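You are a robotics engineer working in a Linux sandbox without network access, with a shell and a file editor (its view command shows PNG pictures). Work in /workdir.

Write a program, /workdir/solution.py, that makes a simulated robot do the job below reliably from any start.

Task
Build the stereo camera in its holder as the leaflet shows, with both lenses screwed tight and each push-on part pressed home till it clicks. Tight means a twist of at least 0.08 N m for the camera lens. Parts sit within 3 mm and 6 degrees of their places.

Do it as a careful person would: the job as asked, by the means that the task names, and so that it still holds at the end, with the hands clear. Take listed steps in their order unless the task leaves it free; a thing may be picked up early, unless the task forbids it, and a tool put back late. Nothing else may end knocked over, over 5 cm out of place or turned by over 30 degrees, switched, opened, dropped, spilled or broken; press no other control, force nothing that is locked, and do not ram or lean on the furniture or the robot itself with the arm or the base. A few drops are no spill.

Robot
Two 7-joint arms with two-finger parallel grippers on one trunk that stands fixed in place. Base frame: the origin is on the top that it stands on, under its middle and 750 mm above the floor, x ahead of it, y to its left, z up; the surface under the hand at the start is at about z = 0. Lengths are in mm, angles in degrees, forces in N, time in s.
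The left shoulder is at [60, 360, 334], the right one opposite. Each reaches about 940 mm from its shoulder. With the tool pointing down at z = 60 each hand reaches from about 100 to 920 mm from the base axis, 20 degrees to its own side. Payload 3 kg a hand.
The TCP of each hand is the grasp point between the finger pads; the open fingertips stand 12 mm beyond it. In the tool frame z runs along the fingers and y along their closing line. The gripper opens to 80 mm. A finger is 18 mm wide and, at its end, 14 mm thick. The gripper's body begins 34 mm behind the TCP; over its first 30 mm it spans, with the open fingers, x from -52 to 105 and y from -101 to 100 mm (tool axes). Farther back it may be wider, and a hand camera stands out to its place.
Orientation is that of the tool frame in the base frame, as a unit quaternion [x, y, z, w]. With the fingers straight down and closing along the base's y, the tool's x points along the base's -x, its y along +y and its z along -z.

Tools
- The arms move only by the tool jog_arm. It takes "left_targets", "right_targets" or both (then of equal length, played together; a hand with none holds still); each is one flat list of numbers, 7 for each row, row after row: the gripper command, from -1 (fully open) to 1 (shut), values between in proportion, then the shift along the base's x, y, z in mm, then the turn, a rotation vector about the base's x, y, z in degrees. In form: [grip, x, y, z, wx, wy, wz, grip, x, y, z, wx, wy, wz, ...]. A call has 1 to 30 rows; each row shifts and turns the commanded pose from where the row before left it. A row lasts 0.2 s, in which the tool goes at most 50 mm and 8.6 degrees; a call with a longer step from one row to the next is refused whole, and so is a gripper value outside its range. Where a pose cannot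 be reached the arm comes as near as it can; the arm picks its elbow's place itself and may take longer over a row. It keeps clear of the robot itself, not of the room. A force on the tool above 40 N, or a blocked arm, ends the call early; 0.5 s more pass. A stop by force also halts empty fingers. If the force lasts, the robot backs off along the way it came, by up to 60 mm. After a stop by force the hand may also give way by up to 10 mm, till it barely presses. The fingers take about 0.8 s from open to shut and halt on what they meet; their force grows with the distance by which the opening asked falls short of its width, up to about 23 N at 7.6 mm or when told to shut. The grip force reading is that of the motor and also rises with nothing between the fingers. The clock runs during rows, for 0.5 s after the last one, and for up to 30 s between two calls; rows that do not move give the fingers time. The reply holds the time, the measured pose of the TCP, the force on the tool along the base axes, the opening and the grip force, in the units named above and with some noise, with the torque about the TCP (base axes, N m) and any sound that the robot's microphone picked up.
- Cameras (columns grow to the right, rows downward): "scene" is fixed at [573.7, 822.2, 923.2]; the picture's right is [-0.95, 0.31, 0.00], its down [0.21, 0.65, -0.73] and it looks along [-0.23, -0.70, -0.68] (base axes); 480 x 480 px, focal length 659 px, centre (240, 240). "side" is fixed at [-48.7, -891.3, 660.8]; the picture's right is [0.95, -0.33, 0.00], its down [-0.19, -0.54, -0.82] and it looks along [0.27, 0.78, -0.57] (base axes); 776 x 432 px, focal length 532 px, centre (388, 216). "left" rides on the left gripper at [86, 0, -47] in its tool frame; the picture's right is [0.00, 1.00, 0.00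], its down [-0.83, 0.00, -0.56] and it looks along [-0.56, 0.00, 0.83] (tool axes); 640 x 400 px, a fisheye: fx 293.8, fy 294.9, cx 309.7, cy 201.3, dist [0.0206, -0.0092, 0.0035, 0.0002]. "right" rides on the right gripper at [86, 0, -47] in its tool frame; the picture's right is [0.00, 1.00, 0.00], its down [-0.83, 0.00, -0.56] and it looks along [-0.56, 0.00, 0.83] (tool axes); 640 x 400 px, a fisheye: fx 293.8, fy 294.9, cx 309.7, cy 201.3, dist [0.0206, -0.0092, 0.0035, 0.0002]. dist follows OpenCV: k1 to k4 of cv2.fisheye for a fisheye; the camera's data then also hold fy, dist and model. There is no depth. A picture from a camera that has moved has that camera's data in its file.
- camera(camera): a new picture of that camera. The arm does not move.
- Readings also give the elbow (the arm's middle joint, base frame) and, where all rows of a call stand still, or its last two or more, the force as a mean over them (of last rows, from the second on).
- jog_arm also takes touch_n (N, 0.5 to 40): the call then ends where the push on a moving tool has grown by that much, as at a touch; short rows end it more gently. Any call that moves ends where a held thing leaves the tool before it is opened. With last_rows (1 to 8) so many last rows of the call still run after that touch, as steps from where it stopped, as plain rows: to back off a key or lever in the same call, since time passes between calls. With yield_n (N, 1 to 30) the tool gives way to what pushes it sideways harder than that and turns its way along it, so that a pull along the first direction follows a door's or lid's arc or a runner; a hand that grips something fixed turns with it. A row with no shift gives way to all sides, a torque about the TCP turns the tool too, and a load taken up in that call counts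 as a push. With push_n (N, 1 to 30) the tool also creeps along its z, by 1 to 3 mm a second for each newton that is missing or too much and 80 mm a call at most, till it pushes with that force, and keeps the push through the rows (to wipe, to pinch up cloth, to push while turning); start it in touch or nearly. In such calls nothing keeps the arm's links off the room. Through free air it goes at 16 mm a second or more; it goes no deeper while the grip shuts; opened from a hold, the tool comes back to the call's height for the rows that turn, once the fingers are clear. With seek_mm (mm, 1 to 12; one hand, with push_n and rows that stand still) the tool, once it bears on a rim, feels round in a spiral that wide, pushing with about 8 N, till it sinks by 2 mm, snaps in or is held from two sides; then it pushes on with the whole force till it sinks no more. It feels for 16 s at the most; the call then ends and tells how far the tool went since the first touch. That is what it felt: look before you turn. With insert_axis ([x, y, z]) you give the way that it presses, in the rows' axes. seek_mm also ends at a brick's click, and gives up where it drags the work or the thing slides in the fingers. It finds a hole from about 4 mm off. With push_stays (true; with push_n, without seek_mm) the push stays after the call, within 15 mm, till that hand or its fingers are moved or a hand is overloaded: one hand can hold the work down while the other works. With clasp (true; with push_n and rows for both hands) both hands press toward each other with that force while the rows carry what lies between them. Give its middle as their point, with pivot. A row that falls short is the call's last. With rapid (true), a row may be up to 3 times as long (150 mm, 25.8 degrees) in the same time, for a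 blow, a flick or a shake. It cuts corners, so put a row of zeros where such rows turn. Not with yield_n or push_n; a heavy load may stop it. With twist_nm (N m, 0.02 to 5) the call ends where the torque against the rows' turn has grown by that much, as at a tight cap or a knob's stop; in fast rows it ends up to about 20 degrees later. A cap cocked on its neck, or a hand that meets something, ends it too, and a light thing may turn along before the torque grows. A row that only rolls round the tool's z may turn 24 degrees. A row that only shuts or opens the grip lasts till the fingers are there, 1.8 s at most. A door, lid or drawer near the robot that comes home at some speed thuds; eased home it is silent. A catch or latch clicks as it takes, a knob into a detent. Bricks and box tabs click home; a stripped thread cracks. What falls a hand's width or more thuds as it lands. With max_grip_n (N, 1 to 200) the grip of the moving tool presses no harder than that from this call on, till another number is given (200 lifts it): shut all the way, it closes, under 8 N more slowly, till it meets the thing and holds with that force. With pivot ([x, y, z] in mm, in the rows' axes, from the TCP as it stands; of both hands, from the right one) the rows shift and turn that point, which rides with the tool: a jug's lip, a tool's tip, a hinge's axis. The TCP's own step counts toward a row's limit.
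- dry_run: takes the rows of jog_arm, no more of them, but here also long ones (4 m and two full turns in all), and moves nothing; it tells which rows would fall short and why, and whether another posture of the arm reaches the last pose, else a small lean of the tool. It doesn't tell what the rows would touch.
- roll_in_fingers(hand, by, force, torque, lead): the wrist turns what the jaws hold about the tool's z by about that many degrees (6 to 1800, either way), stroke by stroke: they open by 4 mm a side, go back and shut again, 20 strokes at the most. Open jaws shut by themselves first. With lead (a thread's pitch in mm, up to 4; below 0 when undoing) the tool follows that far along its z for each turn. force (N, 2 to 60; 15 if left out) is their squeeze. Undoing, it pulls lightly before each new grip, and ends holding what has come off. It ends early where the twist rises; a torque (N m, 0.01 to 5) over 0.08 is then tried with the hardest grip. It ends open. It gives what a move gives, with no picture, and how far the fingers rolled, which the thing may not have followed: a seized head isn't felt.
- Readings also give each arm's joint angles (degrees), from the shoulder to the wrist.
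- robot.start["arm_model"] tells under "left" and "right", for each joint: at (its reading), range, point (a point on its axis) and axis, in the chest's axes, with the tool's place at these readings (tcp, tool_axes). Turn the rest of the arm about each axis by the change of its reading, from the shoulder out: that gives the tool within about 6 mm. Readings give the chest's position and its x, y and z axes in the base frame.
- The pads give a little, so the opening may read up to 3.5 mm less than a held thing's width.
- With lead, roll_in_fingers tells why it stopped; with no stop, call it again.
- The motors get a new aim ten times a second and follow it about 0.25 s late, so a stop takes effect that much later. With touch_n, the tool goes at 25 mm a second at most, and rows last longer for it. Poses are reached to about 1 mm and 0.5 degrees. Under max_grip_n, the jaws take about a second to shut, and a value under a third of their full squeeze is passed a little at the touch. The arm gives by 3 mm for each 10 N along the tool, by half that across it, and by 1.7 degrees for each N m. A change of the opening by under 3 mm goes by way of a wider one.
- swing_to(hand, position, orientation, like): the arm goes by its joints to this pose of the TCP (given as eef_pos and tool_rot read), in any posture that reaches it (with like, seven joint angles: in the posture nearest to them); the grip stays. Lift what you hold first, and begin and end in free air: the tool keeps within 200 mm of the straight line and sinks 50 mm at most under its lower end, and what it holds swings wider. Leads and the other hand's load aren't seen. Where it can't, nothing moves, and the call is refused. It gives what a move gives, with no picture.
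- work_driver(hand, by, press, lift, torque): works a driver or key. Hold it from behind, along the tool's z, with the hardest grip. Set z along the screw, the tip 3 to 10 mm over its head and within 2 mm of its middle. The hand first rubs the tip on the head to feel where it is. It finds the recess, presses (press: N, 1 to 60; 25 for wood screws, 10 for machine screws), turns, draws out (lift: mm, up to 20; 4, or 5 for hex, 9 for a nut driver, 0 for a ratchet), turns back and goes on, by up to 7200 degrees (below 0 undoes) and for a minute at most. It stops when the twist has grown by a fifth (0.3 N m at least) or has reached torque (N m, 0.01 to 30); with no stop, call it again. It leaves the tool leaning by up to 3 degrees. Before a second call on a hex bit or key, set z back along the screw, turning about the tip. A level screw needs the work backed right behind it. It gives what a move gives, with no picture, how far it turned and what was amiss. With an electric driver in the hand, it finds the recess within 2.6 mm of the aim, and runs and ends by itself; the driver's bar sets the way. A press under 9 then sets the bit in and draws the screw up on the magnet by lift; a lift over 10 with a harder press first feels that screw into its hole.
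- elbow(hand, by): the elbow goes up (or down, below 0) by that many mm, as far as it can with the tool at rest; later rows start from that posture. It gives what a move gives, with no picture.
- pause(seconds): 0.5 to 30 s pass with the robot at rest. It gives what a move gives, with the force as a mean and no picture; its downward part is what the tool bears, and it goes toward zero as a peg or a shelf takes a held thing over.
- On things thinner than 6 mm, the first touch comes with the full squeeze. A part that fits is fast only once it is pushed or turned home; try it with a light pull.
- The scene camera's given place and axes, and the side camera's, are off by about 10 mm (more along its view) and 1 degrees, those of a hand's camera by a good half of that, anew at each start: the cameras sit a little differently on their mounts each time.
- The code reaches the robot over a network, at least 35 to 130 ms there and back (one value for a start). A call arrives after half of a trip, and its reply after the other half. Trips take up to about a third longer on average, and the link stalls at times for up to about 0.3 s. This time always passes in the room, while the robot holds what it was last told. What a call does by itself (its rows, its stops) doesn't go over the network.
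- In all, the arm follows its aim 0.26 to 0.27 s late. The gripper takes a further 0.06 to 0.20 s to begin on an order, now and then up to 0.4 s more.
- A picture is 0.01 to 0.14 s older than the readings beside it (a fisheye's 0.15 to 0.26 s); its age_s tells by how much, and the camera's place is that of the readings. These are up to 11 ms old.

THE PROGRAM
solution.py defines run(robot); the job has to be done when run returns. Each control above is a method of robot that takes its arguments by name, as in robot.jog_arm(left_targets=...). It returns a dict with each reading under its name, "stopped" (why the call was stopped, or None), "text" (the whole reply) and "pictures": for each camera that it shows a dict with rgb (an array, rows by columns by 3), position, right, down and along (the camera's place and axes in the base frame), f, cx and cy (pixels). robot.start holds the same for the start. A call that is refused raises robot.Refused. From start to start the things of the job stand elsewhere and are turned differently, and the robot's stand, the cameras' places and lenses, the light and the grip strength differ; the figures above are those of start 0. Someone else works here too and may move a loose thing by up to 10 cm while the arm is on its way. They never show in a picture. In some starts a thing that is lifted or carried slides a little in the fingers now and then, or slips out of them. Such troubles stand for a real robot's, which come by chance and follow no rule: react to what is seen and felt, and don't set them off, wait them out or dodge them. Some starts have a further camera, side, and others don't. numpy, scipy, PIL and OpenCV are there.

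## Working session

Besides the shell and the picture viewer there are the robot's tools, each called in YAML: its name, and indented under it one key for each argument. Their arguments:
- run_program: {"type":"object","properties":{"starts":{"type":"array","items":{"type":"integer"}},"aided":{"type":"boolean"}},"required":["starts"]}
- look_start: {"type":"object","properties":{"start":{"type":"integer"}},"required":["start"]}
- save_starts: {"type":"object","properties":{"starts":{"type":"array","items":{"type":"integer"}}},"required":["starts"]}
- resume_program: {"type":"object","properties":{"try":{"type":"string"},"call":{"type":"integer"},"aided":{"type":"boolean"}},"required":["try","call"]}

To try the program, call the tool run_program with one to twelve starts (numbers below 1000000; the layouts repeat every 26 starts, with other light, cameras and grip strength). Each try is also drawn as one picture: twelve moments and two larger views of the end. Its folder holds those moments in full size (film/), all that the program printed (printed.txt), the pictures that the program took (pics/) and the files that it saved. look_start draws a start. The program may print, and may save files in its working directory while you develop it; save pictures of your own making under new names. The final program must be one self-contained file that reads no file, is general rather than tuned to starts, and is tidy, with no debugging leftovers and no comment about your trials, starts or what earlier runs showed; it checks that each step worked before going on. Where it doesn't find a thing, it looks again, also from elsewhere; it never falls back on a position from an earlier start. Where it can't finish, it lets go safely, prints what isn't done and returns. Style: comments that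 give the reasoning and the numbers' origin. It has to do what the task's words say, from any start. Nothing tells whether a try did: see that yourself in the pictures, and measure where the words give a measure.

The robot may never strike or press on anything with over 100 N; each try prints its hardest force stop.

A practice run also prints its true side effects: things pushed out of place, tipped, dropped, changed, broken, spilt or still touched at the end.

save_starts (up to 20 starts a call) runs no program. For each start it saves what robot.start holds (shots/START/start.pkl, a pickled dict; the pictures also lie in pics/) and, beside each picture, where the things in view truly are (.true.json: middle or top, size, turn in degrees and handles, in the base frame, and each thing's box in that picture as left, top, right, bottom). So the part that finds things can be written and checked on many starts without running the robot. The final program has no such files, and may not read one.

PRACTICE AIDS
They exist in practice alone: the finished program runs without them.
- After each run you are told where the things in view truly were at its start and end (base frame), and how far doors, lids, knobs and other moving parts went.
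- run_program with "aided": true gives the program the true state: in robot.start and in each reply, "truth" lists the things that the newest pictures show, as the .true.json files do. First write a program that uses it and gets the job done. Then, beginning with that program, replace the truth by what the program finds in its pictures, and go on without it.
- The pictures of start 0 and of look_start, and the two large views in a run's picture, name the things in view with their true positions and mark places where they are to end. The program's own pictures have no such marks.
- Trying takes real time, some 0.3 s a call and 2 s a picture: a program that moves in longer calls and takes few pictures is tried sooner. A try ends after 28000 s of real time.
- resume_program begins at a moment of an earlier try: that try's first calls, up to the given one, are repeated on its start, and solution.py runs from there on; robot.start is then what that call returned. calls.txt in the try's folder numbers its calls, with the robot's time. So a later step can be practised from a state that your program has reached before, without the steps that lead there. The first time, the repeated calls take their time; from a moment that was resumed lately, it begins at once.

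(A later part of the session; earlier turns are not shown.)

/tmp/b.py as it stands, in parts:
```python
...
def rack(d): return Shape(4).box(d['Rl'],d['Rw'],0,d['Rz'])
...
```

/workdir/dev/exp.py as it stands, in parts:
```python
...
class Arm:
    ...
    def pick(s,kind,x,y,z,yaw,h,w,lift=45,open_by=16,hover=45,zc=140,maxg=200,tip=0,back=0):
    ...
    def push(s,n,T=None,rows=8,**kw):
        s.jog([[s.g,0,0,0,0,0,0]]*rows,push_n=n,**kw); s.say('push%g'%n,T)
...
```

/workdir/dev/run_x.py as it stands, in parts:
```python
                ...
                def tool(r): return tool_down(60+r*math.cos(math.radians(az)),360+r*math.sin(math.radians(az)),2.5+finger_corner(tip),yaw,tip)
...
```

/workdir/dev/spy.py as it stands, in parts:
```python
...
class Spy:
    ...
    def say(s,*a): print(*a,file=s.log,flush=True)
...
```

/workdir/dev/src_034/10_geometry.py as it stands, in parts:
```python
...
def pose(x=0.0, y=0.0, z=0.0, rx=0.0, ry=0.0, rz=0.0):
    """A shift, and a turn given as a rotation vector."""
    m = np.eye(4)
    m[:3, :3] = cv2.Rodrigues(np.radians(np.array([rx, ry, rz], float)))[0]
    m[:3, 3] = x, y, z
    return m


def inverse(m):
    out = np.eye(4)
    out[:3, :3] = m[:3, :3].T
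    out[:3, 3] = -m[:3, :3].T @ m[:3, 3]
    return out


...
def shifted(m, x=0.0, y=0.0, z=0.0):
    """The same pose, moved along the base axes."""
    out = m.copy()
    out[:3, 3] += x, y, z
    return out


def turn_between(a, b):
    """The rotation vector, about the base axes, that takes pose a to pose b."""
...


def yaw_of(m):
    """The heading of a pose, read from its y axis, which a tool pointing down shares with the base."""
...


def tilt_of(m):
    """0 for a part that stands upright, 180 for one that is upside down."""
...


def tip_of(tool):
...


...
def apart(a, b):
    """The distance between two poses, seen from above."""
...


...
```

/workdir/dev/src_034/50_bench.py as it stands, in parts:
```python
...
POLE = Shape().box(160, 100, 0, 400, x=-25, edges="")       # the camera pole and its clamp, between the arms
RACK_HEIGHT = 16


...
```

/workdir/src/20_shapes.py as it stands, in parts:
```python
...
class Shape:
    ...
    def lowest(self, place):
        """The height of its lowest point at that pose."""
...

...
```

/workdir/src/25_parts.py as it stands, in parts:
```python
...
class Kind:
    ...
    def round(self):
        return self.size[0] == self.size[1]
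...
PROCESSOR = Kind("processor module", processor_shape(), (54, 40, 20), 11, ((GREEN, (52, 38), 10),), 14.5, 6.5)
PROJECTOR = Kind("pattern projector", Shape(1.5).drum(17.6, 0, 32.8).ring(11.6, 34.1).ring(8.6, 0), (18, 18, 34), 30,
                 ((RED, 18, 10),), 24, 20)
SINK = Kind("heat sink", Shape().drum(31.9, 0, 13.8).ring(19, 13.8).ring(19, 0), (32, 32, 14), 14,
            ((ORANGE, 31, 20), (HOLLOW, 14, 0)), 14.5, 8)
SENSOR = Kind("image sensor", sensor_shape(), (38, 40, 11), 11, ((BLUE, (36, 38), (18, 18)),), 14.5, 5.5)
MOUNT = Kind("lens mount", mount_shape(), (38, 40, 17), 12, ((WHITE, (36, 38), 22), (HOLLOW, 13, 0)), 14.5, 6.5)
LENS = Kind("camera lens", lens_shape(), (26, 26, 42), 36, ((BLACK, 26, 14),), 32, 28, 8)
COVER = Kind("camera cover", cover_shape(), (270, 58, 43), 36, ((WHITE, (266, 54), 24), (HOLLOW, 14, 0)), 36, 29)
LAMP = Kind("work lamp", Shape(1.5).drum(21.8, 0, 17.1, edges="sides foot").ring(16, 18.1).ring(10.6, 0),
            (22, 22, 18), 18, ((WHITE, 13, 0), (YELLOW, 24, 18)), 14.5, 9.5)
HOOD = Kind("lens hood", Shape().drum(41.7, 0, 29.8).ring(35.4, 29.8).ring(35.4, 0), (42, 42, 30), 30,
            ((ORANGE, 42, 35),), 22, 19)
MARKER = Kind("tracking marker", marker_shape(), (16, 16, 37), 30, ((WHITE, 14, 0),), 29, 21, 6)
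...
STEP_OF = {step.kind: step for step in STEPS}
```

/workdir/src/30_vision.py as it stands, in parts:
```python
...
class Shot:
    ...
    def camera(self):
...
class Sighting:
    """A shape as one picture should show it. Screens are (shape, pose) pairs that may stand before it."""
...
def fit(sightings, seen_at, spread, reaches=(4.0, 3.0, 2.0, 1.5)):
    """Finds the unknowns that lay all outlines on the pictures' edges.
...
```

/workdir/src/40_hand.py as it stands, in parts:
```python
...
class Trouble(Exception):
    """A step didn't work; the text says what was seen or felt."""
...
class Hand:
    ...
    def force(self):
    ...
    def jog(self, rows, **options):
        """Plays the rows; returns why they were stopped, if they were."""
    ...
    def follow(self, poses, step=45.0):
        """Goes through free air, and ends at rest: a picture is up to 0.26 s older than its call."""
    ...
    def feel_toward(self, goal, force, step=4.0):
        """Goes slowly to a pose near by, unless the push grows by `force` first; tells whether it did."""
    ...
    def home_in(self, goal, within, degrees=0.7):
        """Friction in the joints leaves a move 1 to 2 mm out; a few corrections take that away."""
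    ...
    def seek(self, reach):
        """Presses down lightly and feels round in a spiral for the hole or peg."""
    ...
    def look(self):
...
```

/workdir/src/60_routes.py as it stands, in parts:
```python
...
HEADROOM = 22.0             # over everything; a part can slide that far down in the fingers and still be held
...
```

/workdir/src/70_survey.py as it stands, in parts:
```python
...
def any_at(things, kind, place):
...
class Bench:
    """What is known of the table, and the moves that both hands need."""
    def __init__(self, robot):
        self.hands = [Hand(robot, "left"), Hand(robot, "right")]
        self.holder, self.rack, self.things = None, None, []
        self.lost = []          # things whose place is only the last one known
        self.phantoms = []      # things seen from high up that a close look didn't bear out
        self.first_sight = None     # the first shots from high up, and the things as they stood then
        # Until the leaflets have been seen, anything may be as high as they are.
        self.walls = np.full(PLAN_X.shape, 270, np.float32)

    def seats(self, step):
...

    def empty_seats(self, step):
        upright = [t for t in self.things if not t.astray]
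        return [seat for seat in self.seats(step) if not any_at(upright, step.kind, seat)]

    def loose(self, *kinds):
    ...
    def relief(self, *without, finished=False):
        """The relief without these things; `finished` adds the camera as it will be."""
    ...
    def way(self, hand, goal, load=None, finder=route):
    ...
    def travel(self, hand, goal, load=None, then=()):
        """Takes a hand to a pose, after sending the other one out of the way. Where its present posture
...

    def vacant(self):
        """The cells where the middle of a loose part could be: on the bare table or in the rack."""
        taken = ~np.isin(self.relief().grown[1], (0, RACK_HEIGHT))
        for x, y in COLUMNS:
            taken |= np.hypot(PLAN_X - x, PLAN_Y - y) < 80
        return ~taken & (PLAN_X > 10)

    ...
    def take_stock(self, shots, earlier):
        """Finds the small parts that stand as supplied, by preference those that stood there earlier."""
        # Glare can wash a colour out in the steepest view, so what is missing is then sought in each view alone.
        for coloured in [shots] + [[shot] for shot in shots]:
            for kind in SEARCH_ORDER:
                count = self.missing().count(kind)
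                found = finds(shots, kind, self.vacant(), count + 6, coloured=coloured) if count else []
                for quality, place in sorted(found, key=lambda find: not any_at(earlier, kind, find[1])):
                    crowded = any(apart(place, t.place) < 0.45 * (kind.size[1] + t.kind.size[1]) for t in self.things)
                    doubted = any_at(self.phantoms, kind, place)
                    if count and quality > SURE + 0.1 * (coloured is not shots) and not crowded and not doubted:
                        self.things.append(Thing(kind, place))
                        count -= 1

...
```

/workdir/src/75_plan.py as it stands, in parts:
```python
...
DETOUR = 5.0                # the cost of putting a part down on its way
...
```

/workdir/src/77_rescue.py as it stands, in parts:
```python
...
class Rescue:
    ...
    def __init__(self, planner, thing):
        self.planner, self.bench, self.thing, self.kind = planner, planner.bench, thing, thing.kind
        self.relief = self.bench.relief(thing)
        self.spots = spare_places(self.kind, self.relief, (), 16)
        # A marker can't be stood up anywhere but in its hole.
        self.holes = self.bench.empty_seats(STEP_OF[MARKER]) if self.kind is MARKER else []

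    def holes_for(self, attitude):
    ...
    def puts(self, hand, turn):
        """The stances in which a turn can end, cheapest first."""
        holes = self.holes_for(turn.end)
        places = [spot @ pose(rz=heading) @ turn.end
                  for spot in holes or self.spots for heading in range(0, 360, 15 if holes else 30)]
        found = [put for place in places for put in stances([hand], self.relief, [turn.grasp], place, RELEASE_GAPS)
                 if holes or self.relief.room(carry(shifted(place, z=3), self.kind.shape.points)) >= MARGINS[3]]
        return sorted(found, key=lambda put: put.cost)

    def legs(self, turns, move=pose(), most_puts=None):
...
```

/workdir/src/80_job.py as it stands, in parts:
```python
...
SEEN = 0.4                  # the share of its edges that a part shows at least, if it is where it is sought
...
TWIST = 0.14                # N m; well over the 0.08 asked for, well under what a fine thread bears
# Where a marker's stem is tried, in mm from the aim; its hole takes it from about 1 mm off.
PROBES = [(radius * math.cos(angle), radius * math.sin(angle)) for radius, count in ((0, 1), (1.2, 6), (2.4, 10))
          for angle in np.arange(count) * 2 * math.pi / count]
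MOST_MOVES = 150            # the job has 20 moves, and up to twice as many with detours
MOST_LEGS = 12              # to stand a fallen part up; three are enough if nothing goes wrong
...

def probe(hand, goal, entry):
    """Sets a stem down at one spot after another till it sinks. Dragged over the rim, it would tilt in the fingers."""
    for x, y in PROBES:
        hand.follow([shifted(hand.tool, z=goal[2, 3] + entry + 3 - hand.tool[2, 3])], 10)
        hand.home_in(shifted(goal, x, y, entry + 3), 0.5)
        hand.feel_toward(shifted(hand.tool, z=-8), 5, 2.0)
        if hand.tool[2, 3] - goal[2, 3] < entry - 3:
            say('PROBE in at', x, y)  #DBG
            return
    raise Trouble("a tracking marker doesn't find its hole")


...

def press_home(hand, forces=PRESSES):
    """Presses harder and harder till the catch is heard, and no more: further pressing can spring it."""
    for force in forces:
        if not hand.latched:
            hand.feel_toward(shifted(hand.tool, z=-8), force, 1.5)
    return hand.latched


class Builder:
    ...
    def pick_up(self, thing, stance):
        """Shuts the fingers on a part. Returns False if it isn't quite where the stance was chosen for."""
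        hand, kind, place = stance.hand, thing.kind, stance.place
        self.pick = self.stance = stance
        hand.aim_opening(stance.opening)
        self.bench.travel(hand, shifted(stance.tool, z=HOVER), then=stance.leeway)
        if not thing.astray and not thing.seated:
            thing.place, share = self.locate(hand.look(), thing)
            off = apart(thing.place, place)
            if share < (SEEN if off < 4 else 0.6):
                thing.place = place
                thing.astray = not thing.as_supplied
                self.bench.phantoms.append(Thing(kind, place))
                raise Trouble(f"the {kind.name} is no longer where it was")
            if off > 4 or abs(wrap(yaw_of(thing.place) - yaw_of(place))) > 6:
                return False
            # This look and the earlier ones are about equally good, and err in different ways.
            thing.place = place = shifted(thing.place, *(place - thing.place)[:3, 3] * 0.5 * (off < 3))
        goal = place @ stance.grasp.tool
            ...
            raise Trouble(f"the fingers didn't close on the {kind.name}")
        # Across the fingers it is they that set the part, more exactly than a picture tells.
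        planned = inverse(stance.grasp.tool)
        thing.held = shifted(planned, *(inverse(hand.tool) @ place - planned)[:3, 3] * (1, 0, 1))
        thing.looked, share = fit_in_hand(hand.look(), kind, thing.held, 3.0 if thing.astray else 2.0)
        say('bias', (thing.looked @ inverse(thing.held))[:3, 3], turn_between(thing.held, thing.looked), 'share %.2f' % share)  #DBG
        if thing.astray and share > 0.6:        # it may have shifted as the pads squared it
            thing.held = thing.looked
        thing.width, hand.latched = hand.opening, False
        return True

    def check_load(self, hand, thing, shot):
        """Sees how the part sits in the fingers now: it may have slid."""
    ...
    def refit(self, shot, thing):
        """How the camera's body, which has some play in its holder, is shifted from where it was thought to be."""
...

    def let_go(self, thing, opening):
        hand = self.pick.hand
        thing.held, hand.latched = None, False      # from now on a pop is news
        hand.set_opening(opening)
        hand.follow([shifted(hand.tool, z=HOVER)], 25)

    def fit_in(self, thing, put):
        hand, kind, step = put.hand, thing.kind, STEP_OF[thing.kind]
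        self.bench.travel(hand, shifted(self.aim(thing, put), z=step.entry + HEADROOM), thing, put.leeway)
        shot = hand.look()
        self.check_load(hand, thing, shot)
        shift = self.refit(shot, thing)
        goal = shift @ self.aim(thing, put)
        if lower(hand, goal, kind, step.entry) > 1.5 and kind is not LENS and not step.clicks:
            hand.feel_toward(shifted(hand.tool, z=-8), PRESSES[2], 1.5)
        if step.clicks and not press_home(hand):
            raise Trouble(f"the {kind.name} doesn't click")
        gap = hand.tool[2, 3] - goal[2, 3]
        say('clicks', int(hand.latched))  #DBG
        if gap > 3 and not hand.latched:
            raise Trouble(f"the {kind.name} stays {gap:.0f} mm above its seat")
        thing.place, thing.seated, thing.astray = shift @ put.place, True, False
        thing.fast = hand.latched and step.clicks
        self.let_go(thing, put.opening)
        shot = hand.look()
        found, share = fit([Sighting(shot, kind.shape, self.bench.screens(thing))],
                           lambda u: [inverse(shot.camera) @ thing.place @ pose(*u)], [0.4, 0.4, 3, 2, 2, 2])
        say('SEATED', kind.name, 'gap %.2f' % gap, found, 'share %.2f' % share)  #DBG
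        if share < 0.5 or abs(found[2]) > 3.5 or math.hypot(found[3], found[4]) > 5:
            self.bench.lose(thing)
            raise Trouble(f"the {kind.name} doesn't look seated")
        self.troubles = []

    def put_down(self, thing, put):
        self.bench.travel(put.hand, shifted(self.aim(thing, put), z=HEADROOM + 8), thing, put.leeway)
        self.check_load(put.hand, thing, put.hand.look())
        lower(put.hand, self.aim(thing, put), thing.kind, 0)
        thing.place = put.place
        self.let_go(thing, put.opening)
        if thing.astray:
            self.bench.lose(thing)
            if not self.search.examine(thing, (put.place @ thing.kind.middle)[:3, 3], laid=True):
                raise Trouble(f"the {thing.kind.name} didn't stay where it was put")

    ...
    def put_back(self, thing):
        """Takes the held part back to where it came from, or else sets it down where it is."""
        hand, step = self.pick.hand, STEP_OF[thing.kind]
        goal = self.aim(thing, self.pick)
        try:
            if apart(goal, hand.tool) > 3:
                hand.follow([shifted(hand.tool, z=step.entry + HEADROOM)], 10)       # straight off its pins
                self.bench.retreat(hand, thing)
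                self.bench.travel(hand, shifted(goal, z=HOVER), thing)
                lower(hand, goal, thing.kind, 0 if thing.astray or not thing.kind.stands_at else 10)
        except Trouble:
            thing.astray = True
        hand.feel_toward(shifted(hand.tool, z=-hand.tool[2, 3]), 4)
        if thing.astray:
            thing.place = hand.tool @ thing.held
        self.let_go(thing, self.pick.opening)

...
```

```bash
cd /workdir && cp -r src dev/src_035 && python - <<'EOF'
import re
def sub(f,a,b):
    s=open(f).read(); assert s.count(a)==1,(f,a,s.count(a)); open(f,'w').write(s.replace(a,b))
J='src/80_job.py'
sub(J,'''# Where a marker's stem is tried, in mm from the aim; its hole takes it from about 1 mm off.
PROBES = [(radius * math.cos(angle), radius * math.sin(angle)) for radius, count in ((0, 1), (1.2, 6), (2.4, 10))
          for angle in np.arange(count) * 2 * math.pi / count]
''','''# Where a marker's stem is tried, in mm toward the camera and across; its hole takes it from about 1 mm off.
PROBES = ((0, 0), (0, 0), (1, 0), (-1, 0), (0, 1), (0, -1), (2, 0), (-2, 0), (1, 2), (1, -2), (-1, -2), (-1, 2))
MOST_LEAN = 14.0            # degrees; leaning further, the stem (5.6 across) jams in the mouth of its hole (6.4)
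''')
s=open(J).read(); a=s.index('def probe('); b=s.index('def press_home')
s=s[:a]+'''def fit_by_height(shot, guess):
    """A held marker's pose in the tool frame, given its height, which settles how far it is from the camera.
    The pads hold its ball, and it swivels about that."""
    level, ball = np.cross(shot.tool[2, :3], (0, 1, 0)), pose(*(guess @ MARKER.middle)[:3, 3])

    def swivelled(u):
        return pose(*(u[0] * level + (0, u[1], 0))) @ ball @ pose(0, 0, 0, *(u[2] * level + (0, u[3], 0))) @ hung

    hung = inverse(ball) @ guess
    found, share = fit([Sighting(shot, MARKER.shape)], lambda u: [inverse(shot.mount) @ swivelled(u)], [2, 0.3, 1, 5])
    say('stem', found, 'share %.2f' % share)  #DBG
    return swivelled(found) if share > 0.5 else guess


def sink(hand, goal, kind, entry):
    """Takes a part that has been brought to its pins, peg or hole on down, as far as it goes with a light push."""
    stalls = 0
    while (gap := (hand.tool - goal)[2, 3]) > 2 and stalls < 4 and not hand.latched:
        guided = math.hypot(*hand.force[:2]) > 2.5 or stalls or kind is MARKER      # then the hole knows best
        aim = shifted(hand.tool, z=-gap) if guided else goal
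        if hand.feel_toward(shifted(aim, z=max(gap - 14, -2)), 5, 3.0) and (hand.tool - goal)[2, 3] > gap - 1:
            stalls += 1
            if stalls == 2 and (hand.tool - goal)[2, 3] > 2 and entry and kind is not MARKER and not hand.latched:
                hand.seek(4)
                hand.jog([[hand.command, 0, 0, 0, *turn_between(hand.tool, goal)]])      # that may have tilted the tool
    say('sunk gap %.2f' % gap, 'off', (hand.tool - goal)[:2, 3], 'stalls', stalls)  #DBG


'''+s[b:]
open(J,'w').write(s)
sub(J,'''            if share < (SEEN if off < 4 else 0.6):
''','''            if share < (SEEN if off < 4 and kind is not MARKER else 0.62):      # a ball looks alike from all sides
''')
sub(J,'''        thing.width, hand.latched = hand.opening, False
''','''        if kind is MARKER and thing.as_supplied:
            self.bench.rack_holes.append(place)
        thing.width, hand.latched = hand.opening, False
''')
sub(J,'''    def let_go(self, thing, opening):
''','''    def feed_stem(self, thing, goal, seat, entry):
        """Sets a marker's stem down till it sinks into the hole, and returns the goal as it then turns out.
        Each touch on the rim swivels the marker by a few degrees, so each try is aimed from a new picture."""
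        hand = self.pick.hand
        for toward, across in PROBES:
            shot = hand.look()
            self.check_load(hand, thing, shot)
            thing.held = thing.looked = fit_by_height(shot, thing.held)
            if tilt_of(goal @ thing.held) > MOST_LEAN:
                break
            hole = self.refit(shot, thing) @ seat if seat[2, 3] > RACK_HEIGHT else seat
            goal = shifted(goal, *(hole - goal @ thing.held)[:3, 3])
            aside = pose(rz=yaw_of(goal))[:2, :2] @ (-toward, across)
            hand.home_in(shifted(goal, *aside, entry + 3), 0.5)
            hand.feel_toward(shifted(hand.tool, z=-8), 4, 1.2)
            marker = hand.tool @ thing.held
            depth = hole[2, 3] + entry - MARKER.shape.lowest(marker)
            say('PROBE', toward, across, 'off', (marker - hole)[:2, 3], 'tilt %.1f depth %.1f' % (tilt_of(marker), depth))  #DBG
            if depth > 2.5:
                # The ball goes over the hole, which swivels the marker upright again.
                hand.feel_toward(shifted(hand.tool, *(marker - marker @ MARKER.middle)[:2, 3]), 8, 1.2)
                goal = shifted(goal, *(hole @ MARKER.middle - goal @ thing.held @ MARKER.middle)[:3, 3])
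                thing.held = inverse(goal) @ hole
                return goal
            thing.held = thing.looked = shifted(thing.held, *depth * hand.tool[2, :3])      # it stands on the rim
            hand.follow([shifted(hand.tool, z=6)], 10)
        raise Trouble("a tracking marker doesn't find its hole")

    def lower(self, thing, goal, seat, entry):
        """Lowers the held part to its seat, where the tool should be at `goal`; `entry` above that it meets
        its pins, peg or hole. Returns the goal, which may have been made good on the way."""
        hand, kind = self.pick.hand, thing.kind
        hand.home_in(shifted(goal, z=entry + 12), 1.0, 0.3 if kind is COVER else 0.7)
        if kind is MARKER and entry:
            goal = self.feed_stem(thing, goal, seat, entry)
        else:
            for height in (entry + 7, entry + 3):       # each stage makes good the sideways error of the one before
                hand.feel_toward(shifted(goal, z=height), 5)
        sink(hand, goal, kind, entry)
        return goal

    def let_go(self, thing, opening):
''')
sub(J,'''        goal = shift @ self.aim(thing, put)
        if lower(hand, goal, kind, step.entry) > 1.5 and kind is not LENS and not step.clicks:
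''','''        goal = self.lower(thing, shift @ self.aim(thing, put), put.place, step.entry)
        if (hand.tool - goal)[2, 3] > 1.5 and kind is not LENS and not step.clicks:
''')
sub(J,"        gap = hand.tool[2, 3] - goal[2, 3]\n","        gap = (hand.tool - goal)[2, 3]\n")
sub(J,'''        lower(put.hand, self.aim(thing, put), thing.kind, 0)
''','''        self.lower(thing, self.aim(thing, put), put.place, rack_depth(thing.kind, put.place))
''')
sub(J,'''                lower(hand, goal, thing.kind, 0 if thing.astray or not thing.kind.stands_at else 10)
''','''                self.lower(thing, goal, thing.place, 0 if thing.astray or not thing.kind.stands_at else 10)
''')
sub(J,"rack_depth(thing.kind, put.place)","10 * any(apart(put.place, hole) < 1 for hole in self.bench.rack_holes)")
S='src/70_survey.py'
sub(S,'''        self.first_sight = None ''','''        self.rack_holes = []    # where markers have stood in the rack
        self.first_sight = None ''')
sub(S,'''    def empty_seats(self, step):
        upright = [t for t in self.things if not t.astray]
        return [seat for seat in self.seats(step) if not any_at(upright, step.kind, seat)]
''','''    def empty(self, kind, places):
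        return [place for place in places if not any_at([t for t in self.things if not t.astray], kind, place)]

    def empty_seats(self, step):
        return self.empty(step.kind, self.seats(step))
''')
sub(S,'''    def vacant(self):
        """The cells where the middle of a loose part could be: on the bare table or in the rack."""
        taken = ~np.isin(self.relief().grown[1], (0, RACK_HEIGHT))
''','''    def vacant(self, kind):
        """The cells where the middle of such a part could be, as it is supplied: in the rack or on the bare table."""
        taken = ~np.isin(self.relief().grown[1], RACK_HEIGHT if kind.stands_at and self.rack else (0, RACK_HEIGHT))
''')
sub(S,"self.vacant(), count + 6","self.vacant(kind), count + 6")
R='src/77_rescue.py'
sub(R,'''        # A marker can't be stood up anywhere but in its hole.
        self.holes = self.bench.empty_seats(STEP_OF[MARKER]) if self.kind is MARKER else []
''','''        # A marker can't be stood up anywhere but in a hole, of the cover or of the rack.
        holes = self.bench.empty(MARKER, self.bench.seats(STEP_OF[MARKER]) + self.bench.rack_holes)
        self.holes = holes if self.kind is MARKER else []
''')
sub(R,'''        return sorted(found, key=lambda put: put.cost)
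''','''        for put in found if holes else ():
            put.cost += DETOUR * (put.place[2, 3] < RACK_HEIGHT)
        return sorted(found, key=lambda put: put.cost)
''')
EOF
grep -n 'vacant' src/* dev/*.py | head; sed -n '/def put_down/,/def carry_out/p' src/80_job.py
```

```text
src/70_survey.py:121:    def vacant(self, kind):
src/70_survey.py:143:                found = finds(shots, kind, self.vacant(kind), count + 6, coloured=coloured) if count else []
dev/final_035.py:1286:    def vacant(self):
dev/final_035.py:1308:                found = finds(shots, kind, self.vacant(), count + 6, coloured=coloured) if count else []
dev/t9.py:12:        print('  ',k.name[-9:].ljust(9),' '.join('%.2f'%q+('+' if min([apart(p,t) for t in T]+[99])<3 else '(%d,%d)'%(p[0,3],p[1,3])) for q,p in finds(far,k,b.vacant(),n+3)))
    def put_down(self, thing, put):
        self.bench.travel(put.hand, shifted(self.aim(thing, put), z=HEADROOM + 8), thing, put.leeway)
        self.check_load(put.hand, thing, put.hand.look())
        self.lower(thing, self.aim(thing, put), put.place, 10 * any(apart(put.place, hole) < 1 for hole in self.bench.rack_holes))
        thing.place = put.place
        self.let_go(thing, put.opening)
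        if thing.astray:
            self.bench.lose(thing)
            if not self.search.examine(thing, (put.place @ thing.kind.middle)[:3, 3], laid=True):
                raise Trouble(f"the {thing.kind.name} didn't stay where it was put")

    def carry_out(self, thing, plan):
```

```bash
cd /workdir && python - <<'EOF'
def sub(f,a,b):
    s=open(f).read(); assert s.count(a)==1,(f,a,s.count(a)); open(f,'w').write(s.replace(a,b))
J='src/80_job.py'
sub(J,'''        self.bench.travel(put.hand, shifted(self.aim(thing, put), z=HEADROOM + 8), thing, put.leeway)
        self.check_load(put.hand, thing, put.hand.look())
        self.lower(thing, self.aim(thing, put), put.place, 10 * any(apart(put.place, hole) < 1 for hole in self.bench.rack_holes))
''','''        entry = RACK_DEPTH * (thing.kind is MARKER and tilt_of(put.place) < 1)
        self.bench.travel(put.hand, shifted(self.aim(thing, put), z=HEADROOM + max(entry, 8)), thing, put.leeway)
        self.check_load(put.hand, thing, put.hand.look())
        self.lower(thing, self.aim(thing, put), put.place, entry)
''')
sub(J,"0 if thing.astray or not thing.kind.stands_at else 10)","0 if thing.astray or not thing.kind.stands_at else RACK_DEPTH)")
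sub(J,'''            thing.held = thing.looked = shifted(thing.held, *depth * hand.tool[2, :3])      # it stands on the rim
''','''            # It stands on the rim, which tells its height; but its tip may dip a little into the hole's mouth.
            thing.held = thing.looked = shifted(thing.held, *min(depth, 0.5) * hand.tool[2, :3])
''')
sub(J,'''    level, ball = np.cross(shot.tool[2, :3], (0, 1, 0)), pose(*(guess @ MARKER.middle)[:3, 3])

    def swivelled(u):
        return pose(*(u[0] * level + (0, u[1], 0))) @ ball @ pose(0, 0, 0, *(u[2] * level + (0, u[3], 0))) @ hung

    hung = inverse(ball) @ guess
''','''    level, ball = np.cross(shot.tool[2, :3], (0, 1, 0)), (guess @ MARKER.middle)[:3, 3]

    def swivelled(u):
        return pose(*(ball + u[0] * level + (0, u[1], 0)), *(u[2] * level + (0, u[3], 0))) @ pose(*-ball) @ guess

''')
sub('src/50_bench.py',"RACK_HEIGHT = 16\n","RACK_HEIGHT, RACK_DEPTH = 16, 10        # its top, and the deepest of its holes\n")
EOF
grep -n 'HEADROOM =' src/*
cat > dev/probe_exp.py <<'EOF'
def tamper(B,spy):
    import os
    n=int(os.getcwd().split('start')[-1]); rng=np.random.default_rng(n); b=B.bench
    skip=(PROCESSOR,PROJECTOR,SINK,SENSOR,MOUNT,LENS,LAMP,HOOD); empty=Bench.empty_seats
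    Bench.empty_seats=lambda self,step: [] if step.kind in skip else empty(self,step)
    feed=Builder.feed_stem; real=PROBES; count=[0]
    def feed2(self,thing,goal,seat,entry):
        global PROBES
        count[0]+=1; k={1:0,2:4,3:7}.get(count[0],0 if count[0]%2 else 3); rack=seat[2,3]<20
        off=tuple((round(2.6*math.cos(a),1),round(2.6*math.sin(a),1)) for a in rng.uniform(0,6.3,k))
        PROBES=real if rack else off if count[0]==3 else off+real
        say('FEED',count[0],'rack' if rack else 'cover','tip %.0f'%tip_of(goal))
        return feed(self,thing,goal,seat,entry)
    Builder.feed_stem=feed2
EOF
cat dev/probe_exp.py dev/run_job.py | dev/mk.sh; python -c "import solution"
```

```text
src/60_routes.py:5:HEADROOM = 22.0             # over everything; a part can slide that far down in the fingers and still be held
```

run_program:
  starts: [238,244,236,241]
  aided: true

```text
start 238: the program ran to its end; ended at 489 s after 335 calls; force stops 0; side effects: none; picture: runs/038_start238/film.png
truly, at the start (base frame, mm): heat sink middle [54.0, 102.0, 7.0], turned -93.0 degrees; image sensor middle [258.0, 58.0, 6.0], turned -95.0 degrees; lens mount middle [373.0, 105.0, 9.0], turned -96.0 degrees; image sensor middle [123.0, 172.0, 6.0], turned -120.0 degrees; lens mount middle [347.0, 192.0, 9.0], turned -105.0 degrees; tracking marker middle [324.0, -464.0, 25.0], turned -95.0 degrees; tracking marker middle [321.0, -500.0, 25.0], turned -95.0 degrees; tracking marker middle [318.0, -535.0, 25.0], turned -95.0 degrees; tracking marker middle [314.0, -571.0, 25.0], turned -95.0 degrees; processor module middle [137.0, 82.0, 10.0], turned -111.0 degrees; pattern projector middle [33.0, 211.0, 17.0], turned -66.0 degrees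; camera lens middle [334.0, -349.0, 29.0], turned -95.0 degrees; camera lens middle [329.0, -409.0, 29.0], turned -95.0 degrees; camera cover middle [340.0, -129.0, 22.0], turned -75.0 degrees; lens hood middle [237.0, -391.0, 15.0], turned -86.0 degrees; work lamp middle [156.0, -432.0, 9.0], turned -108.0 degrees
truly, at the end (base frame, mm): heat sink middle [54.0, 102.0, 7.0], turned -93.0 degrees; image sensor middle [258.0, 58.0, 6.0], turned -95.0 degrees; lens mount middle [373.0, 105.0, 9.0], turned -96.0 degrees; image sensor middle [123.0, 172.0, 6.0], turned -120.0 degrees; lens mount middle [347.0, 192.0, 9.0], turned -105.0 degrees; tracking marker middle [183.0, -282.0, 65.0], turned -140.0 degrees; tracking marker middle [217.0, -40.0, 65.0], turned 100.0 degrees; tracking marker middle [182.0, -39.0, 65.0], turned 115.0 degrees; tracking marker middle [216.0, -281.0, 65.0], turned 25.0 degrees; processor module middle [137.0, 82.0, 10.0], turned -111.0 degrees; pattern projector middle [33.0, 211.0, 17.0], turned -66.0 degrees; camera lens middle [334.0, -349.0, 29.0], turned -95.0 degrees; camera lens middle [329.0, -409.0, 29.0], turned -95.0 degrees; camera cover middle [200.0, -160.0, 42.0], turned -90.0 degrees; lens hood middle [237.0, -391.0, 15.0], turned -86.0 degrees; work lamp middle [156.0, -432.0, 9.0], turned -108.0 degrees
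Trouble: a tracking marker doesn't find its hole.
The stereo camera is built.

start 244: the program ran to its end; ended at 556 s after 381 calls; force stops 0; side effects: none; picture: runs/038_start244/film.png
truly, at the start (base frame, mm): heat sink middle [176.0, 525.0, 7.0], turned -103.0 degrees; image sensor middle [296.0, 443.0, 6.0], turned -110.0 degrees; lens mount middle [365.0, 434.0, 9.0], turned -79.0 degrees; image sensor middle [249.0, 517.0, 6.0], turned -114.0 degrees; lens mount middle [349.0, 527.0, 9.0], turned -83.0 degrees; tracking marker middle [354.0, -145.0, 25.0], turned -92.0 degrees; tracking marker middle [353.0, -181.0, 25.0], turned -92.0 degrees; tracking marker middle [352.0, -217.0, 25.0], turned -92.0 degrees; tracking marker middle [351.0, -253.0, 25.0], turned -92.0 degrees; processor module middle [171.0, 424.0, 10.0], turned -120.0 degrees; pattern projector middle [222.0, 624.0, 17.0], turned -59.0 degrees; camera lens middle [358.0, -30.0, 29.0], turned -92.0 degrees; camera lens middle [356.0, -90.0, 29.0], turned -92.0 degrees; camera cover middle [359.0, 250.0, 22.0], turned -88.0 degrees; lens hood middle [275.0, -30.0, 15.0], turned -103.0 degrees; work lamp middle [73.0, -43.0, 9.0], turned -129.0 degrees
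truly, at the end (base frame, mm): heat sink middle [176.0, 525.0, 7.0], turned -103.0 degrees; image sensor middle [296.0, 443.0, 6.0], turned -110.0 degrees; lens mount middle [365.0, 434.0, 9.0], turned -79.0 degrees; image sensor middle [249.0, 517.0, 6.0], turned -114.0 degrees; lens mount middle [349.0, 527.0, 9.0], turned -83.0 degrees; tracking marker middle [233.0, 312.0, 65.0], turned -77.0 degrees; tracking marker middle [267.0, 311.0, 65.0], turned -138.0 degrees; tracking marker middle [267.0, 70.0, 65.0], turned -17.0 degrees; tracking marker middle [233.0, 69.0, 65.0], turned -17.0 degrees; processor module middle [171.0, 424.0, 10.0], turned -120.0 degrees; pattern projector middle [222.0, 624.0, 17.0], turned -59.0 degrees; camera lens middle [357.0, -29.0, 29.0], turned -92.0 degrees; camera lens middle [355.0, -89.0, 29.0], turned -92.0 degrees; camera cover middle [250.0, 190.0, 42.0], turned -90.0 degrees; lens hood middle [275.0, -30.0, 15.0], turned -103.0 degrees; work lamp middle [73.0, -43.0, 9.0], turned -129.0 degrees
Trouble: a tracking marker doesn't find its hole.
The stereo camera is built.

start 236: the program ran to its end; ended at 524 s after 357 calls; force stops 0; side effects: none; picture: runs/038_start236/film.png
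truly, at the start (base frame, mm): heat sink middle [283.0, 266.0, 7.0], turned -114.0 degrees; image sensor middle [212.0, 137.0, 6.0], turned -59.0 degrees; lens mount middle [377.0, 152.0, 9.0], turned -92.0 degrees; image sensor middle [283.0, 168.0, 6.0], turned -98.0 degrees; lens mount middle [353.0, 263.0, 9.0], turned -66.0 degrees; tracking marker middle [405.0, -383.0, 25.0], turned -94.0 degrees; tracking marker middle [403.0, -419.0, 25.0], turned -94.0 degrees; tracking marker middle [400.0, -455.0, 25.0], turned -94.0 degrees; tracking marker middle [397.0, -491.0, 25.0], turned -94.0 degrees; processor module middle [99.0, 100.0, 10.0], turned -60.0 degrees; pattern projector middle [160.0, 245.0, 17.0], turned -117.0 degrees; camera lens middle [414.0, -269.0, 29.0], turned -94.0 degrees; camera lens middle [409.0, -329.0, 29.0], turned -94.0 degrees; camera cover middle [353.0, -52.0, 22.0], turned -82.0 degrees; lens hood middle [270.0, -341.0, 15.0], turned -70.0 degrees; work lamp middle [346.0, -288.0, 9.0], turned -69.0 degrees
truly, at the end (base frame, mm): heat sink middle [283.0, 266.0, 7.0], turned -114.0 degrees; image sensor middle [212.0, 137.0, 6.0], turned -59.0 degrees; lens mount middle [377.0, 152.0, 9.0], turned -92.0 degrees; image sensor middle [283.0, 168.0, 6.0], turned -98.0 degrees; lens mount middle [353.0, 263.0, 9.0], turned -66.0 degrees; tracking marker middle [234.0, -230.0, 65.0], turned -124.0 degrees; tracking marker middle [267.0, 11.0, 65.0], turned -79.0 degrees; tracking marker middle [234.0, 12.0, 65.0], turned 115.0 degrees; tracking marker middle [268.0, -231.0, 65.0], turned -5.0 degrees; processor module middle [99.0, 100.0, 10.0], turned -60.0 degrees; pattern projector middle [160.0, 245.0, 17.0], turned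 -117.0 degrees; camera lens middle [413.0, -269.0, 29.0], turned -95.0 degrees; camera lens middle [409.0, -329.0, 29.0], turned -94.0 degrees; camera cover middle [250.0, -109.0, 42.0], turned -90.0 degrees; lens hood middle [270.0, -341.0, 15.0], turned -70.0 degrees; work lamp middle [346.0, -288.0, 9.0], turned -69.0 degrees
Trouble: the camera cover is no longer where it was.
Trouble: a tracking marker doesn't find its hole.
The stereo camera is built.

start 241: the program ran to its end; ended at 506 s after 341 calls; force stops 0; side effects: none; picture: runs/038_start241/film.png
truly, at the start (base frame, mm): heat sink middle [89.0, 213.0, 7.0], turned -82.0 degrees; image sensor middle [300.0, 213.0, 6.0], turned -106.0 degrees; lens mount middle [368.0, 235.0, 9.0], turned -62.0 degrees; image sensor middle [275.0, 352.0, 6.0], turned -91.0 degrees; lens mount middle [419.0, 338.0, 9.0], turned -62.0 degrees; tracking marker middle [370.0, -305.0, 25.0], turned -90.0 degrees; tracking marker middle [370.0, -341.0, 25.0], turned -90.0 degrees; tracking marker middle [370.0, -377.0, 25.0], turned -90.0 degrees; tracking marker middle [370.0, -413.0, 25.0], turned -90.0 degrees; processor module middle [85.0, 125.0, 10.0], turned -58.0 degrees; pattern projector middle [257.0, 404.0, 17.0], turned -95.0 degrees; camera lens middle [371.0, -190.0, 29.0], turned -90.0 degrees; camera lens middle [371.0, -250.0, 29.0], turned -90.0 degrees; camera cover middle [369.0, 34.0, 22.0], turned -91.0 degrees; lens hood middle [276.0, -257.0, 15.0], turned -107.0 degrees; work lamp middle [89.0, -147.0, 9.0], turned -72.0 degrees
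truly, at the end (base frame, mm): heat sink middle [89.0, 213.0, 7.0], turned -82.0 degrees; image sensor middle [300.0, 213.0, 6.0], turned -106.0 degrees; lens mount middle [368.0, 235.0, 9.0], turned -62.0 degrees; image sensor middle [275.0, 352.0, 6.0], turned -91.0 degrees; lens mount middle [419.0, 338.0, 9.0], turned -62.0 degrees; tracking marker middle [267.0, -131.0, 65.0], turned -75.0 degrees; tracking marker middle [268.0, 111.0, 65.0], turned -164.0 degrees; tracking marker middle [233.0, 111.0, 65.0], turned -91.0 degrees; tracking marker middle [232.0, -130.0, 65.0], turned 14.0 degrees; processor module middle [85.0, 125.0, 10.0], turned -58.0 degrees; pattern projector middle [257.0, 404.0, 17.0], turned -95.0 degrees; camera lens middle [371.0, -190.0, 29.0], turned -90.0 degrees; camera lens middle [371.0, -250.0, 29.0], turned -90.0 degrees; camera cover middle [250.0, -10.0, 42.0], turned -90.0 degrees; lens hood middle [276.0, -257.0, 15.0], turned -107.0 degrees; work lamp middle [89.0, -147.0, 9.0], turned -72.0 degrees
Trouble: the camera cover is no longer where it was.
Trouble: a tracking marker doesn't find its hole.
The stereo camera is built.
```

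```bash
cd /workdir; for s in 238 244 236 241; do echo == $s; grep -h '# \(FEED\|PROBE\|TROUBLE\|SEATED\|sunk\|SLID\)' runs/038_start$s/spy.txt | cut -c6-110; done
```

```text
== 238
sunk gap 0.00 off [-0.57  0.68] stalls 0
SEATED camera cover gap 0.00 [ 0.71 -0.04 -0.72  0.3   0.11  0.04] share 0.92
FEED 1 cover tip -30
PROBE 0 0 off [0.   0.44] tilt 0.5 depth 4.3
sunk gap -0.00 off [0.6  0.26] stalls 0
SEATED tracking marker gap -0.00 [0.28 0.33 0.08 0.29 0.95 0.  ] share 1.00
FEED 2 cover tip 40
PROBE -2.2 1.4 off [1.18 2.29] tilt 0.7 depth -0.1
PROBE 1.6 -2.0 off [ 0.4  -2.68] tilt 0.6 depth 0.3
PROBE 2.5 -0.7 off [-0.93 -1.35] tilt 0.4 depth -0.4
PROBE -2.2 -1.4 off [ 3.59 -0.84] tilt 0.6 depth 0.2
PROBE 0 0 off [-0.32  0.67] tilt 0.4 depth 5.3
sunk gap 0.03 off [-0.7   0.46] stalls 0
SEATED tracking marker gap 0.03 [-0.03 -0.05 -0.12  1.16 -0.79  0.  ] share 0.89
FEED 3 cover tip 15
PROBE 1.5 -2.1 off [ 1.58 -2.13] tilt 0.4 depth 0.2
PROBE -1.4 -2.2 off [ 2.79 -0.47] tilt 0.2 depth -0.0
PROBE -1.5 -2.1 off [2.3  0.32] tilt 0.4 depth 0.0
PROBE -1.5 2.1 off [-1.77  2.75] tilt 0.4 depth 0.1
PROBE -0.8 -2.5 off [2.11 0.1 ] tilt 0.5 depth -0.2
PROBE -2.4 1.0 off [0.27 2.65] tilt 0.3 depth -0.0
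PROBE -2.2 1.4 off [-0.79  2.5 ] tilt 0.3 depth -0.0
TROUBLE a tracking marker doesn't find its hole 
FEED 4 rack tip 15
PROBE 0 0 off [0.91 0.07] tilt 0.7 depth 4.1
sunk gap -0.08 off [ 0.61 -1.36] stalls 0
FEED 5 cover tip 15
PROBE 0 0 off [-0.75 -0.09] tilt 1.0 depth 3.6
sunk gap -0.00 off [-0.32  0.43] stalls 0
SEATED tracking marker gap -0.00 [ 0.08  0.44  0.55 -0.46 -0.25 -0.  ] share 1.00
FEED 6 cover tip 15
PROBE 2.2 -1.4 off [3.03 1.92] tilt 0.5 depth -0.1
PROBE -1.8 -1.9 off [-1.71  1.83] tilt 0.5 depth -0.0
PROBE -2.3 1.3 off [-2.61 -1.28] tilt 0.4 depth 0.5
PROBE 0 0 off [ 0.61 -0.24] tilt 0.7 depth 5.4
sunk gap 0.72 off [-0.36  0.36] stalls 0
SEATED tracking marker gap 0.72 [-0.56  0.02  0.3   0.63 -0.48 -0.  ] share 0.98
== 244
sunk gap 0.40 off [ 0.05 -0.09] stalls 0
SEATED camera cover gap 0.40 [ 0.24 -0.05 -0.01  0.32 -0.12  0.01] share 0.91
FEED 1 cover tip -15
PROBE 0 0 off [0.63 0.05] tilt 2.9 depth 3.5
sunk gap -0.00 off [1.   0.39] stalls 0
SEATED tracking marker gap -0.00 [-0.24  0.37  0.39 -0.6  -0.28  0.  ] share 0.98
FEED 2 cover tip -0
PROBE 2.2 1.4 off [-2.51 -0.16] tilt 1.2 depth 0.2
PROBE -2.5 0.8 off [1.88 2.93] tilt 2.2 depth -0.5
PROBE -1.4 2.2 off [1.26 3.43] tilt 1.2 depth 0.1
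PROBE -1.4 -2.2 off [3.11 0.38] tilt 1.2 depth 0.3
PROBE 0 0 off [0.53 0.77] tilt 1.7 depth 1.1
PROBE 0 0 off [0.32 0.21] tilt 2.2 depth 0.7
SLID 2.4338860700512956
PROBE 1 0 off [-1.5  -0.53] tilt 2.1 depth 1.3
PROBE -1 0 off [0.96 0.02] tilt 1.0 depth 4.3
sunk gap -0.61 off [-0.29 -0.38] stalls 0
SEATED tracking marker gap -0.61 [ 0.2   0.06 -0.87  0.38  0.68  0.  ] share 0.96
FEED 3 cover tip -0
PROBE 0.0 2.6 off [2.08 0.4 ] tilt 1.2 depth 1.2
PROBE 2.6 0.5 off [-1.54  3.16] tilt 1.1 depth -0.5
PROBE -2.4 1.1 off [ 1.97 -1.39] tilt 1.5 depth 1.4
PROBE 1.6 2.1 off [1.16 2.43] tilt 1.6 depth -0.3
PROBE -1.1 -2.4 off [-1.6  -3.06] tilt 3.1 depth 0.2
PROBE -1.9 -1.8 off [-0.44 -1.54] tilt 4.1 depth 0.6
PROBE 0.1 -2.6 off [-3.04 -0.81] tilt 3.6 depth -0.7
TROUBLE a tracking marker doesn't find its hole 
FEED 4 rack tip -3
PROBE 0 0 off [0.6  0.03] tilt 2.6 depth 5.2
sunk gap 0.16 off [ 0.08 -0.05] stalls 0
FEED 5 cover tip -0
PROBE 0 0 off [-1.46 -1.02] tilt 0.7 depth 0.5
PROBE 0 0 off [ 0.14 -0.08] tilt 1.8 depth 5.5
sunk gap 0.41 off [ 0.3  -0.18] stalls 0
SEATED tracking marker gap 0.41 [ 0.43 -0.06  0.39  1.23  0.33 -0.  ] share 0.92
FEED 6 cover tip -0
PROBE -2.4 0.9 off [2.32 2.  ] tilt 0.4 depth 0.1
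PROBE -0.5 2.5 off [-0.33  1.43] tilt 0.3 depth 0.2
PROBE -2.6 -0.2 off [ 3.7 -0.3] tilt 0.3 depth -0.2
PROBE 0 0 off [ 0.21 -0.19] tilt 0.6 depth 1.4
PROBE 0 0 off [0.24 0.18] tilt 0.7 depth 4.9
sunk gap 0.51 off [0.58 0.8 ] stalls 0
SEATED tracking marker gap 0.51 [-0.45  0.12  1.08  0.35 -0.52  0.  ] share 0.97
== 236
TROUBLE the camera cover is no longer where it was 
sunk gap 0.20 off [0.05 0.3 ] stalls 0
SEATED camera cover gap 0.20 [-0.2   0.81 -0.07 -0.37  0.06  0.02] share 0.93
FEED 1 cover tip -30
PROBE 0 0 off [ 1.01 -0.45] tilt 2.8 depth 0.2
PROBE 0 0 off [0.42 0.2 ] tilt 1.9 depth 3.9
sunk gap 0.20 off [0.48 0.34] stalls 0
SEATED tracking marker gap 0.20 [-0.01  0.16 -0.16 -0.46 -0.57 -0.  ] share 1.00
FEED 2 cover tip 30
PROBE 1.3 -2.3 off [-0.93 -2.21] tilt 0.5 depth 0.0
PROBE -1.0 2.4 off [1.75 2.56] tilt 0.8 depth -0.1
PROBE 2.3 -1.2 off [-2.43 -0.58] tilt 0.8 depth -0.2
PROBE -0.2 -2.6 off [ 0.75 -3.1 ] tilt 1.4 depth 0.2
PROBE 0 0 off [-0.21  0.4 ] tilt 1.2 depth 1.1
PROBE 0 0 off [1.14 0.38] tilt 1.4 depth 5.2
sunk gap 0.66 off [ 1.02 -0.06] stalls 0
SEATED tracking marker gap 0.66 [ 0.07  0.32  1.32 -0.62  0.11  0.  ] share 0.95
FEED 3 cover tip -0
PROBE -2.1 1.5 off [-0.05  2.83] tilt 0.9 depth 0.0
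PROBE -2.1 -1.5 off [2.45 0.87] tilt 1.4 depth -0.3
PROBE 2.0 1.7 off [-2.72 -0.62] tilt 2.0 depth 0.3
PROBE -2.2 -1.4 off [2.18 1.47] tilt 1.5 depth -0.0
PROBE 0.9 2.4 off [-3.11  0.97] tilt 1.8 depth 0.0
PROBE 1.4 -2.2 off [ 1.02 -3.16] tilt 1.9 depth 0.0
PROBE -0.3 2.6 off [-1.09  1.26] tilt 2.4 depth 0.5
TROUBLE a tracking marker doesn't find its hole 
FEED 4 rack tip -2
PROBE 0 0 off [ 0.12 -0.61] tilt 1.3 depth 5.3
sunk gap 0.68 off [-0.25 -0.15] stalls 0
FEED 5 cover tip -0
PROBE 0 0 off [0.43 0.31] tilt 0.2 depth 4.0
sunk gap -0.00 off [0.2  0.58] stalls 0
SEATED tracking marker gap -0.00 [-0.58  0.43  0.49 -0.42 -0.51  0.  ] share 1.00
FEED 6 cover tip -0
PROBE 0.9 2.4 off [-0.62  2.52] tilt 0.7 depth 0.1
PROBE -2.3 1.2 off [2.04 1.32] tilt 0.7 depth -0.4
PROBE 2.4 1.0 off [-2.33  1.43] tilt 0.8 depth 0.3
PROBE 0 0 off [ 0.15 -0.43] tilt 0.6 depth 3.6
sunk gap 0.03 off [ 0.29 -0.41] stalls 0
SEATED tracking marker gap 0.03 [ 0.34 -0.05  0.04  0.74  0.71  0.  ] share 0.98
== 241
TROUBLE the camera cover is no longer where it was 
sunk gap 0.40 off [-0.07  0.3 ] stalls 0
SEATED camera cover gap 0.40 [-0.51  0.19  0.76 -0.2   0.36 -0.01] share 0.94
FEED 1 cover tip -0
PROBE 0 0 off [-0.45 -0.1 ] tilt 0.8 depth 3.7
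sunk gap 0.10 off [ 0.54 -0.8 ] stalls 0
SEATED tracking marker gap 0.10 [ 0.02  0.08  0.59 -0.01 -0.41  0.  ] share 0.98
FEED 2 cover tip 15
PROBE 0.5 2.6 off [-1.83  1.6 ] tilt 0.6 depth 0.2
PROBE -1.6 2.0 off [0.23 2.57] tilt 0.8 depth 0.2
PROBE -0.2 -2.6 off [ 1.51 -2.06] tilt 1.0 depth -0.1
PROBE -2.3 1.2 off [1.69 2.29] tilt 1.2 depth 0.0
PROBE 0 0 off [-0.19 -0.13] tilt 1.2 depth 4.6
sunk gap 0.05 off [0.   0.72] stalls 0
SEATED tracking marker gap 0.05 [-0.38 -0.42  0.94  0.47 -0.54 -0.  ] share 0.97
FEED 3 cover tip 15
PROBE 0.4 2.6 off [-2.61  1.35] tilt 0.5 depth 0.2
PROBE -2.6 -0.3 off [2.08 2.34] tilt 0.6 depth -0.1
PROBE 2.3 1.1 off [-1.34 -1.22] tilt 0.3 depth -0.0
PROBE -2.6 0.4 off [1.25 1.97] tilt 0.6 depth 0.0
PROBE -2.4 1.1 off [0.99 3.34] tilt 0.3 depth -0.2
PROBE 1.8 1.9 off [-2.42 -0.67] tilt 0.2 depth 0.1
PROBE -0.1 2.6 off [-1.82  2.06] tilt 0.3 depth 0.0
TROUBLE a tracking marker doesn't find its hole 
FEED 4 rack tip 15
PROBE 0 0 off [0.3  0.07] tilt 0.3 depth 4.5
sunk gap -0.18 off [0.16 0.2 ] stalls 0
FEED 5 cover tip -15
PROBE 0 0 off [ 0.12 -1.08] tilt 1.0 depth 4.5
sunk gap -0.09 off [ 0.56 -0.41] stalls 0
SEATED tracking marker gap -0.09 [ 0.61  0.34  0.16 -0.67  1.    0.  ] share 0.98
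FEED 6 cover tip 15
PROBE 2.2 -1.4 off [-1.62 -1.64] tilt 0.7 depth 0.0
PROBE 0.6 -2.5 off [-0.58 -2.41] tilt 0.2 depth -0.1
PROBE 1.5 -2.1 off [-1.51 -2.56] tilt 0.9 depth 0.0
PROBE 0 0 off [ 0.02 -0.18] tilt 0.9 depth 4.9
sunk gap 0.24 off [-0.39 -0.08] stalls 0
SEATED tracking marker gap 0.24 [ 0.12 -0.05 -0.32  0.45  0.59  0.  ] share 0.89
```

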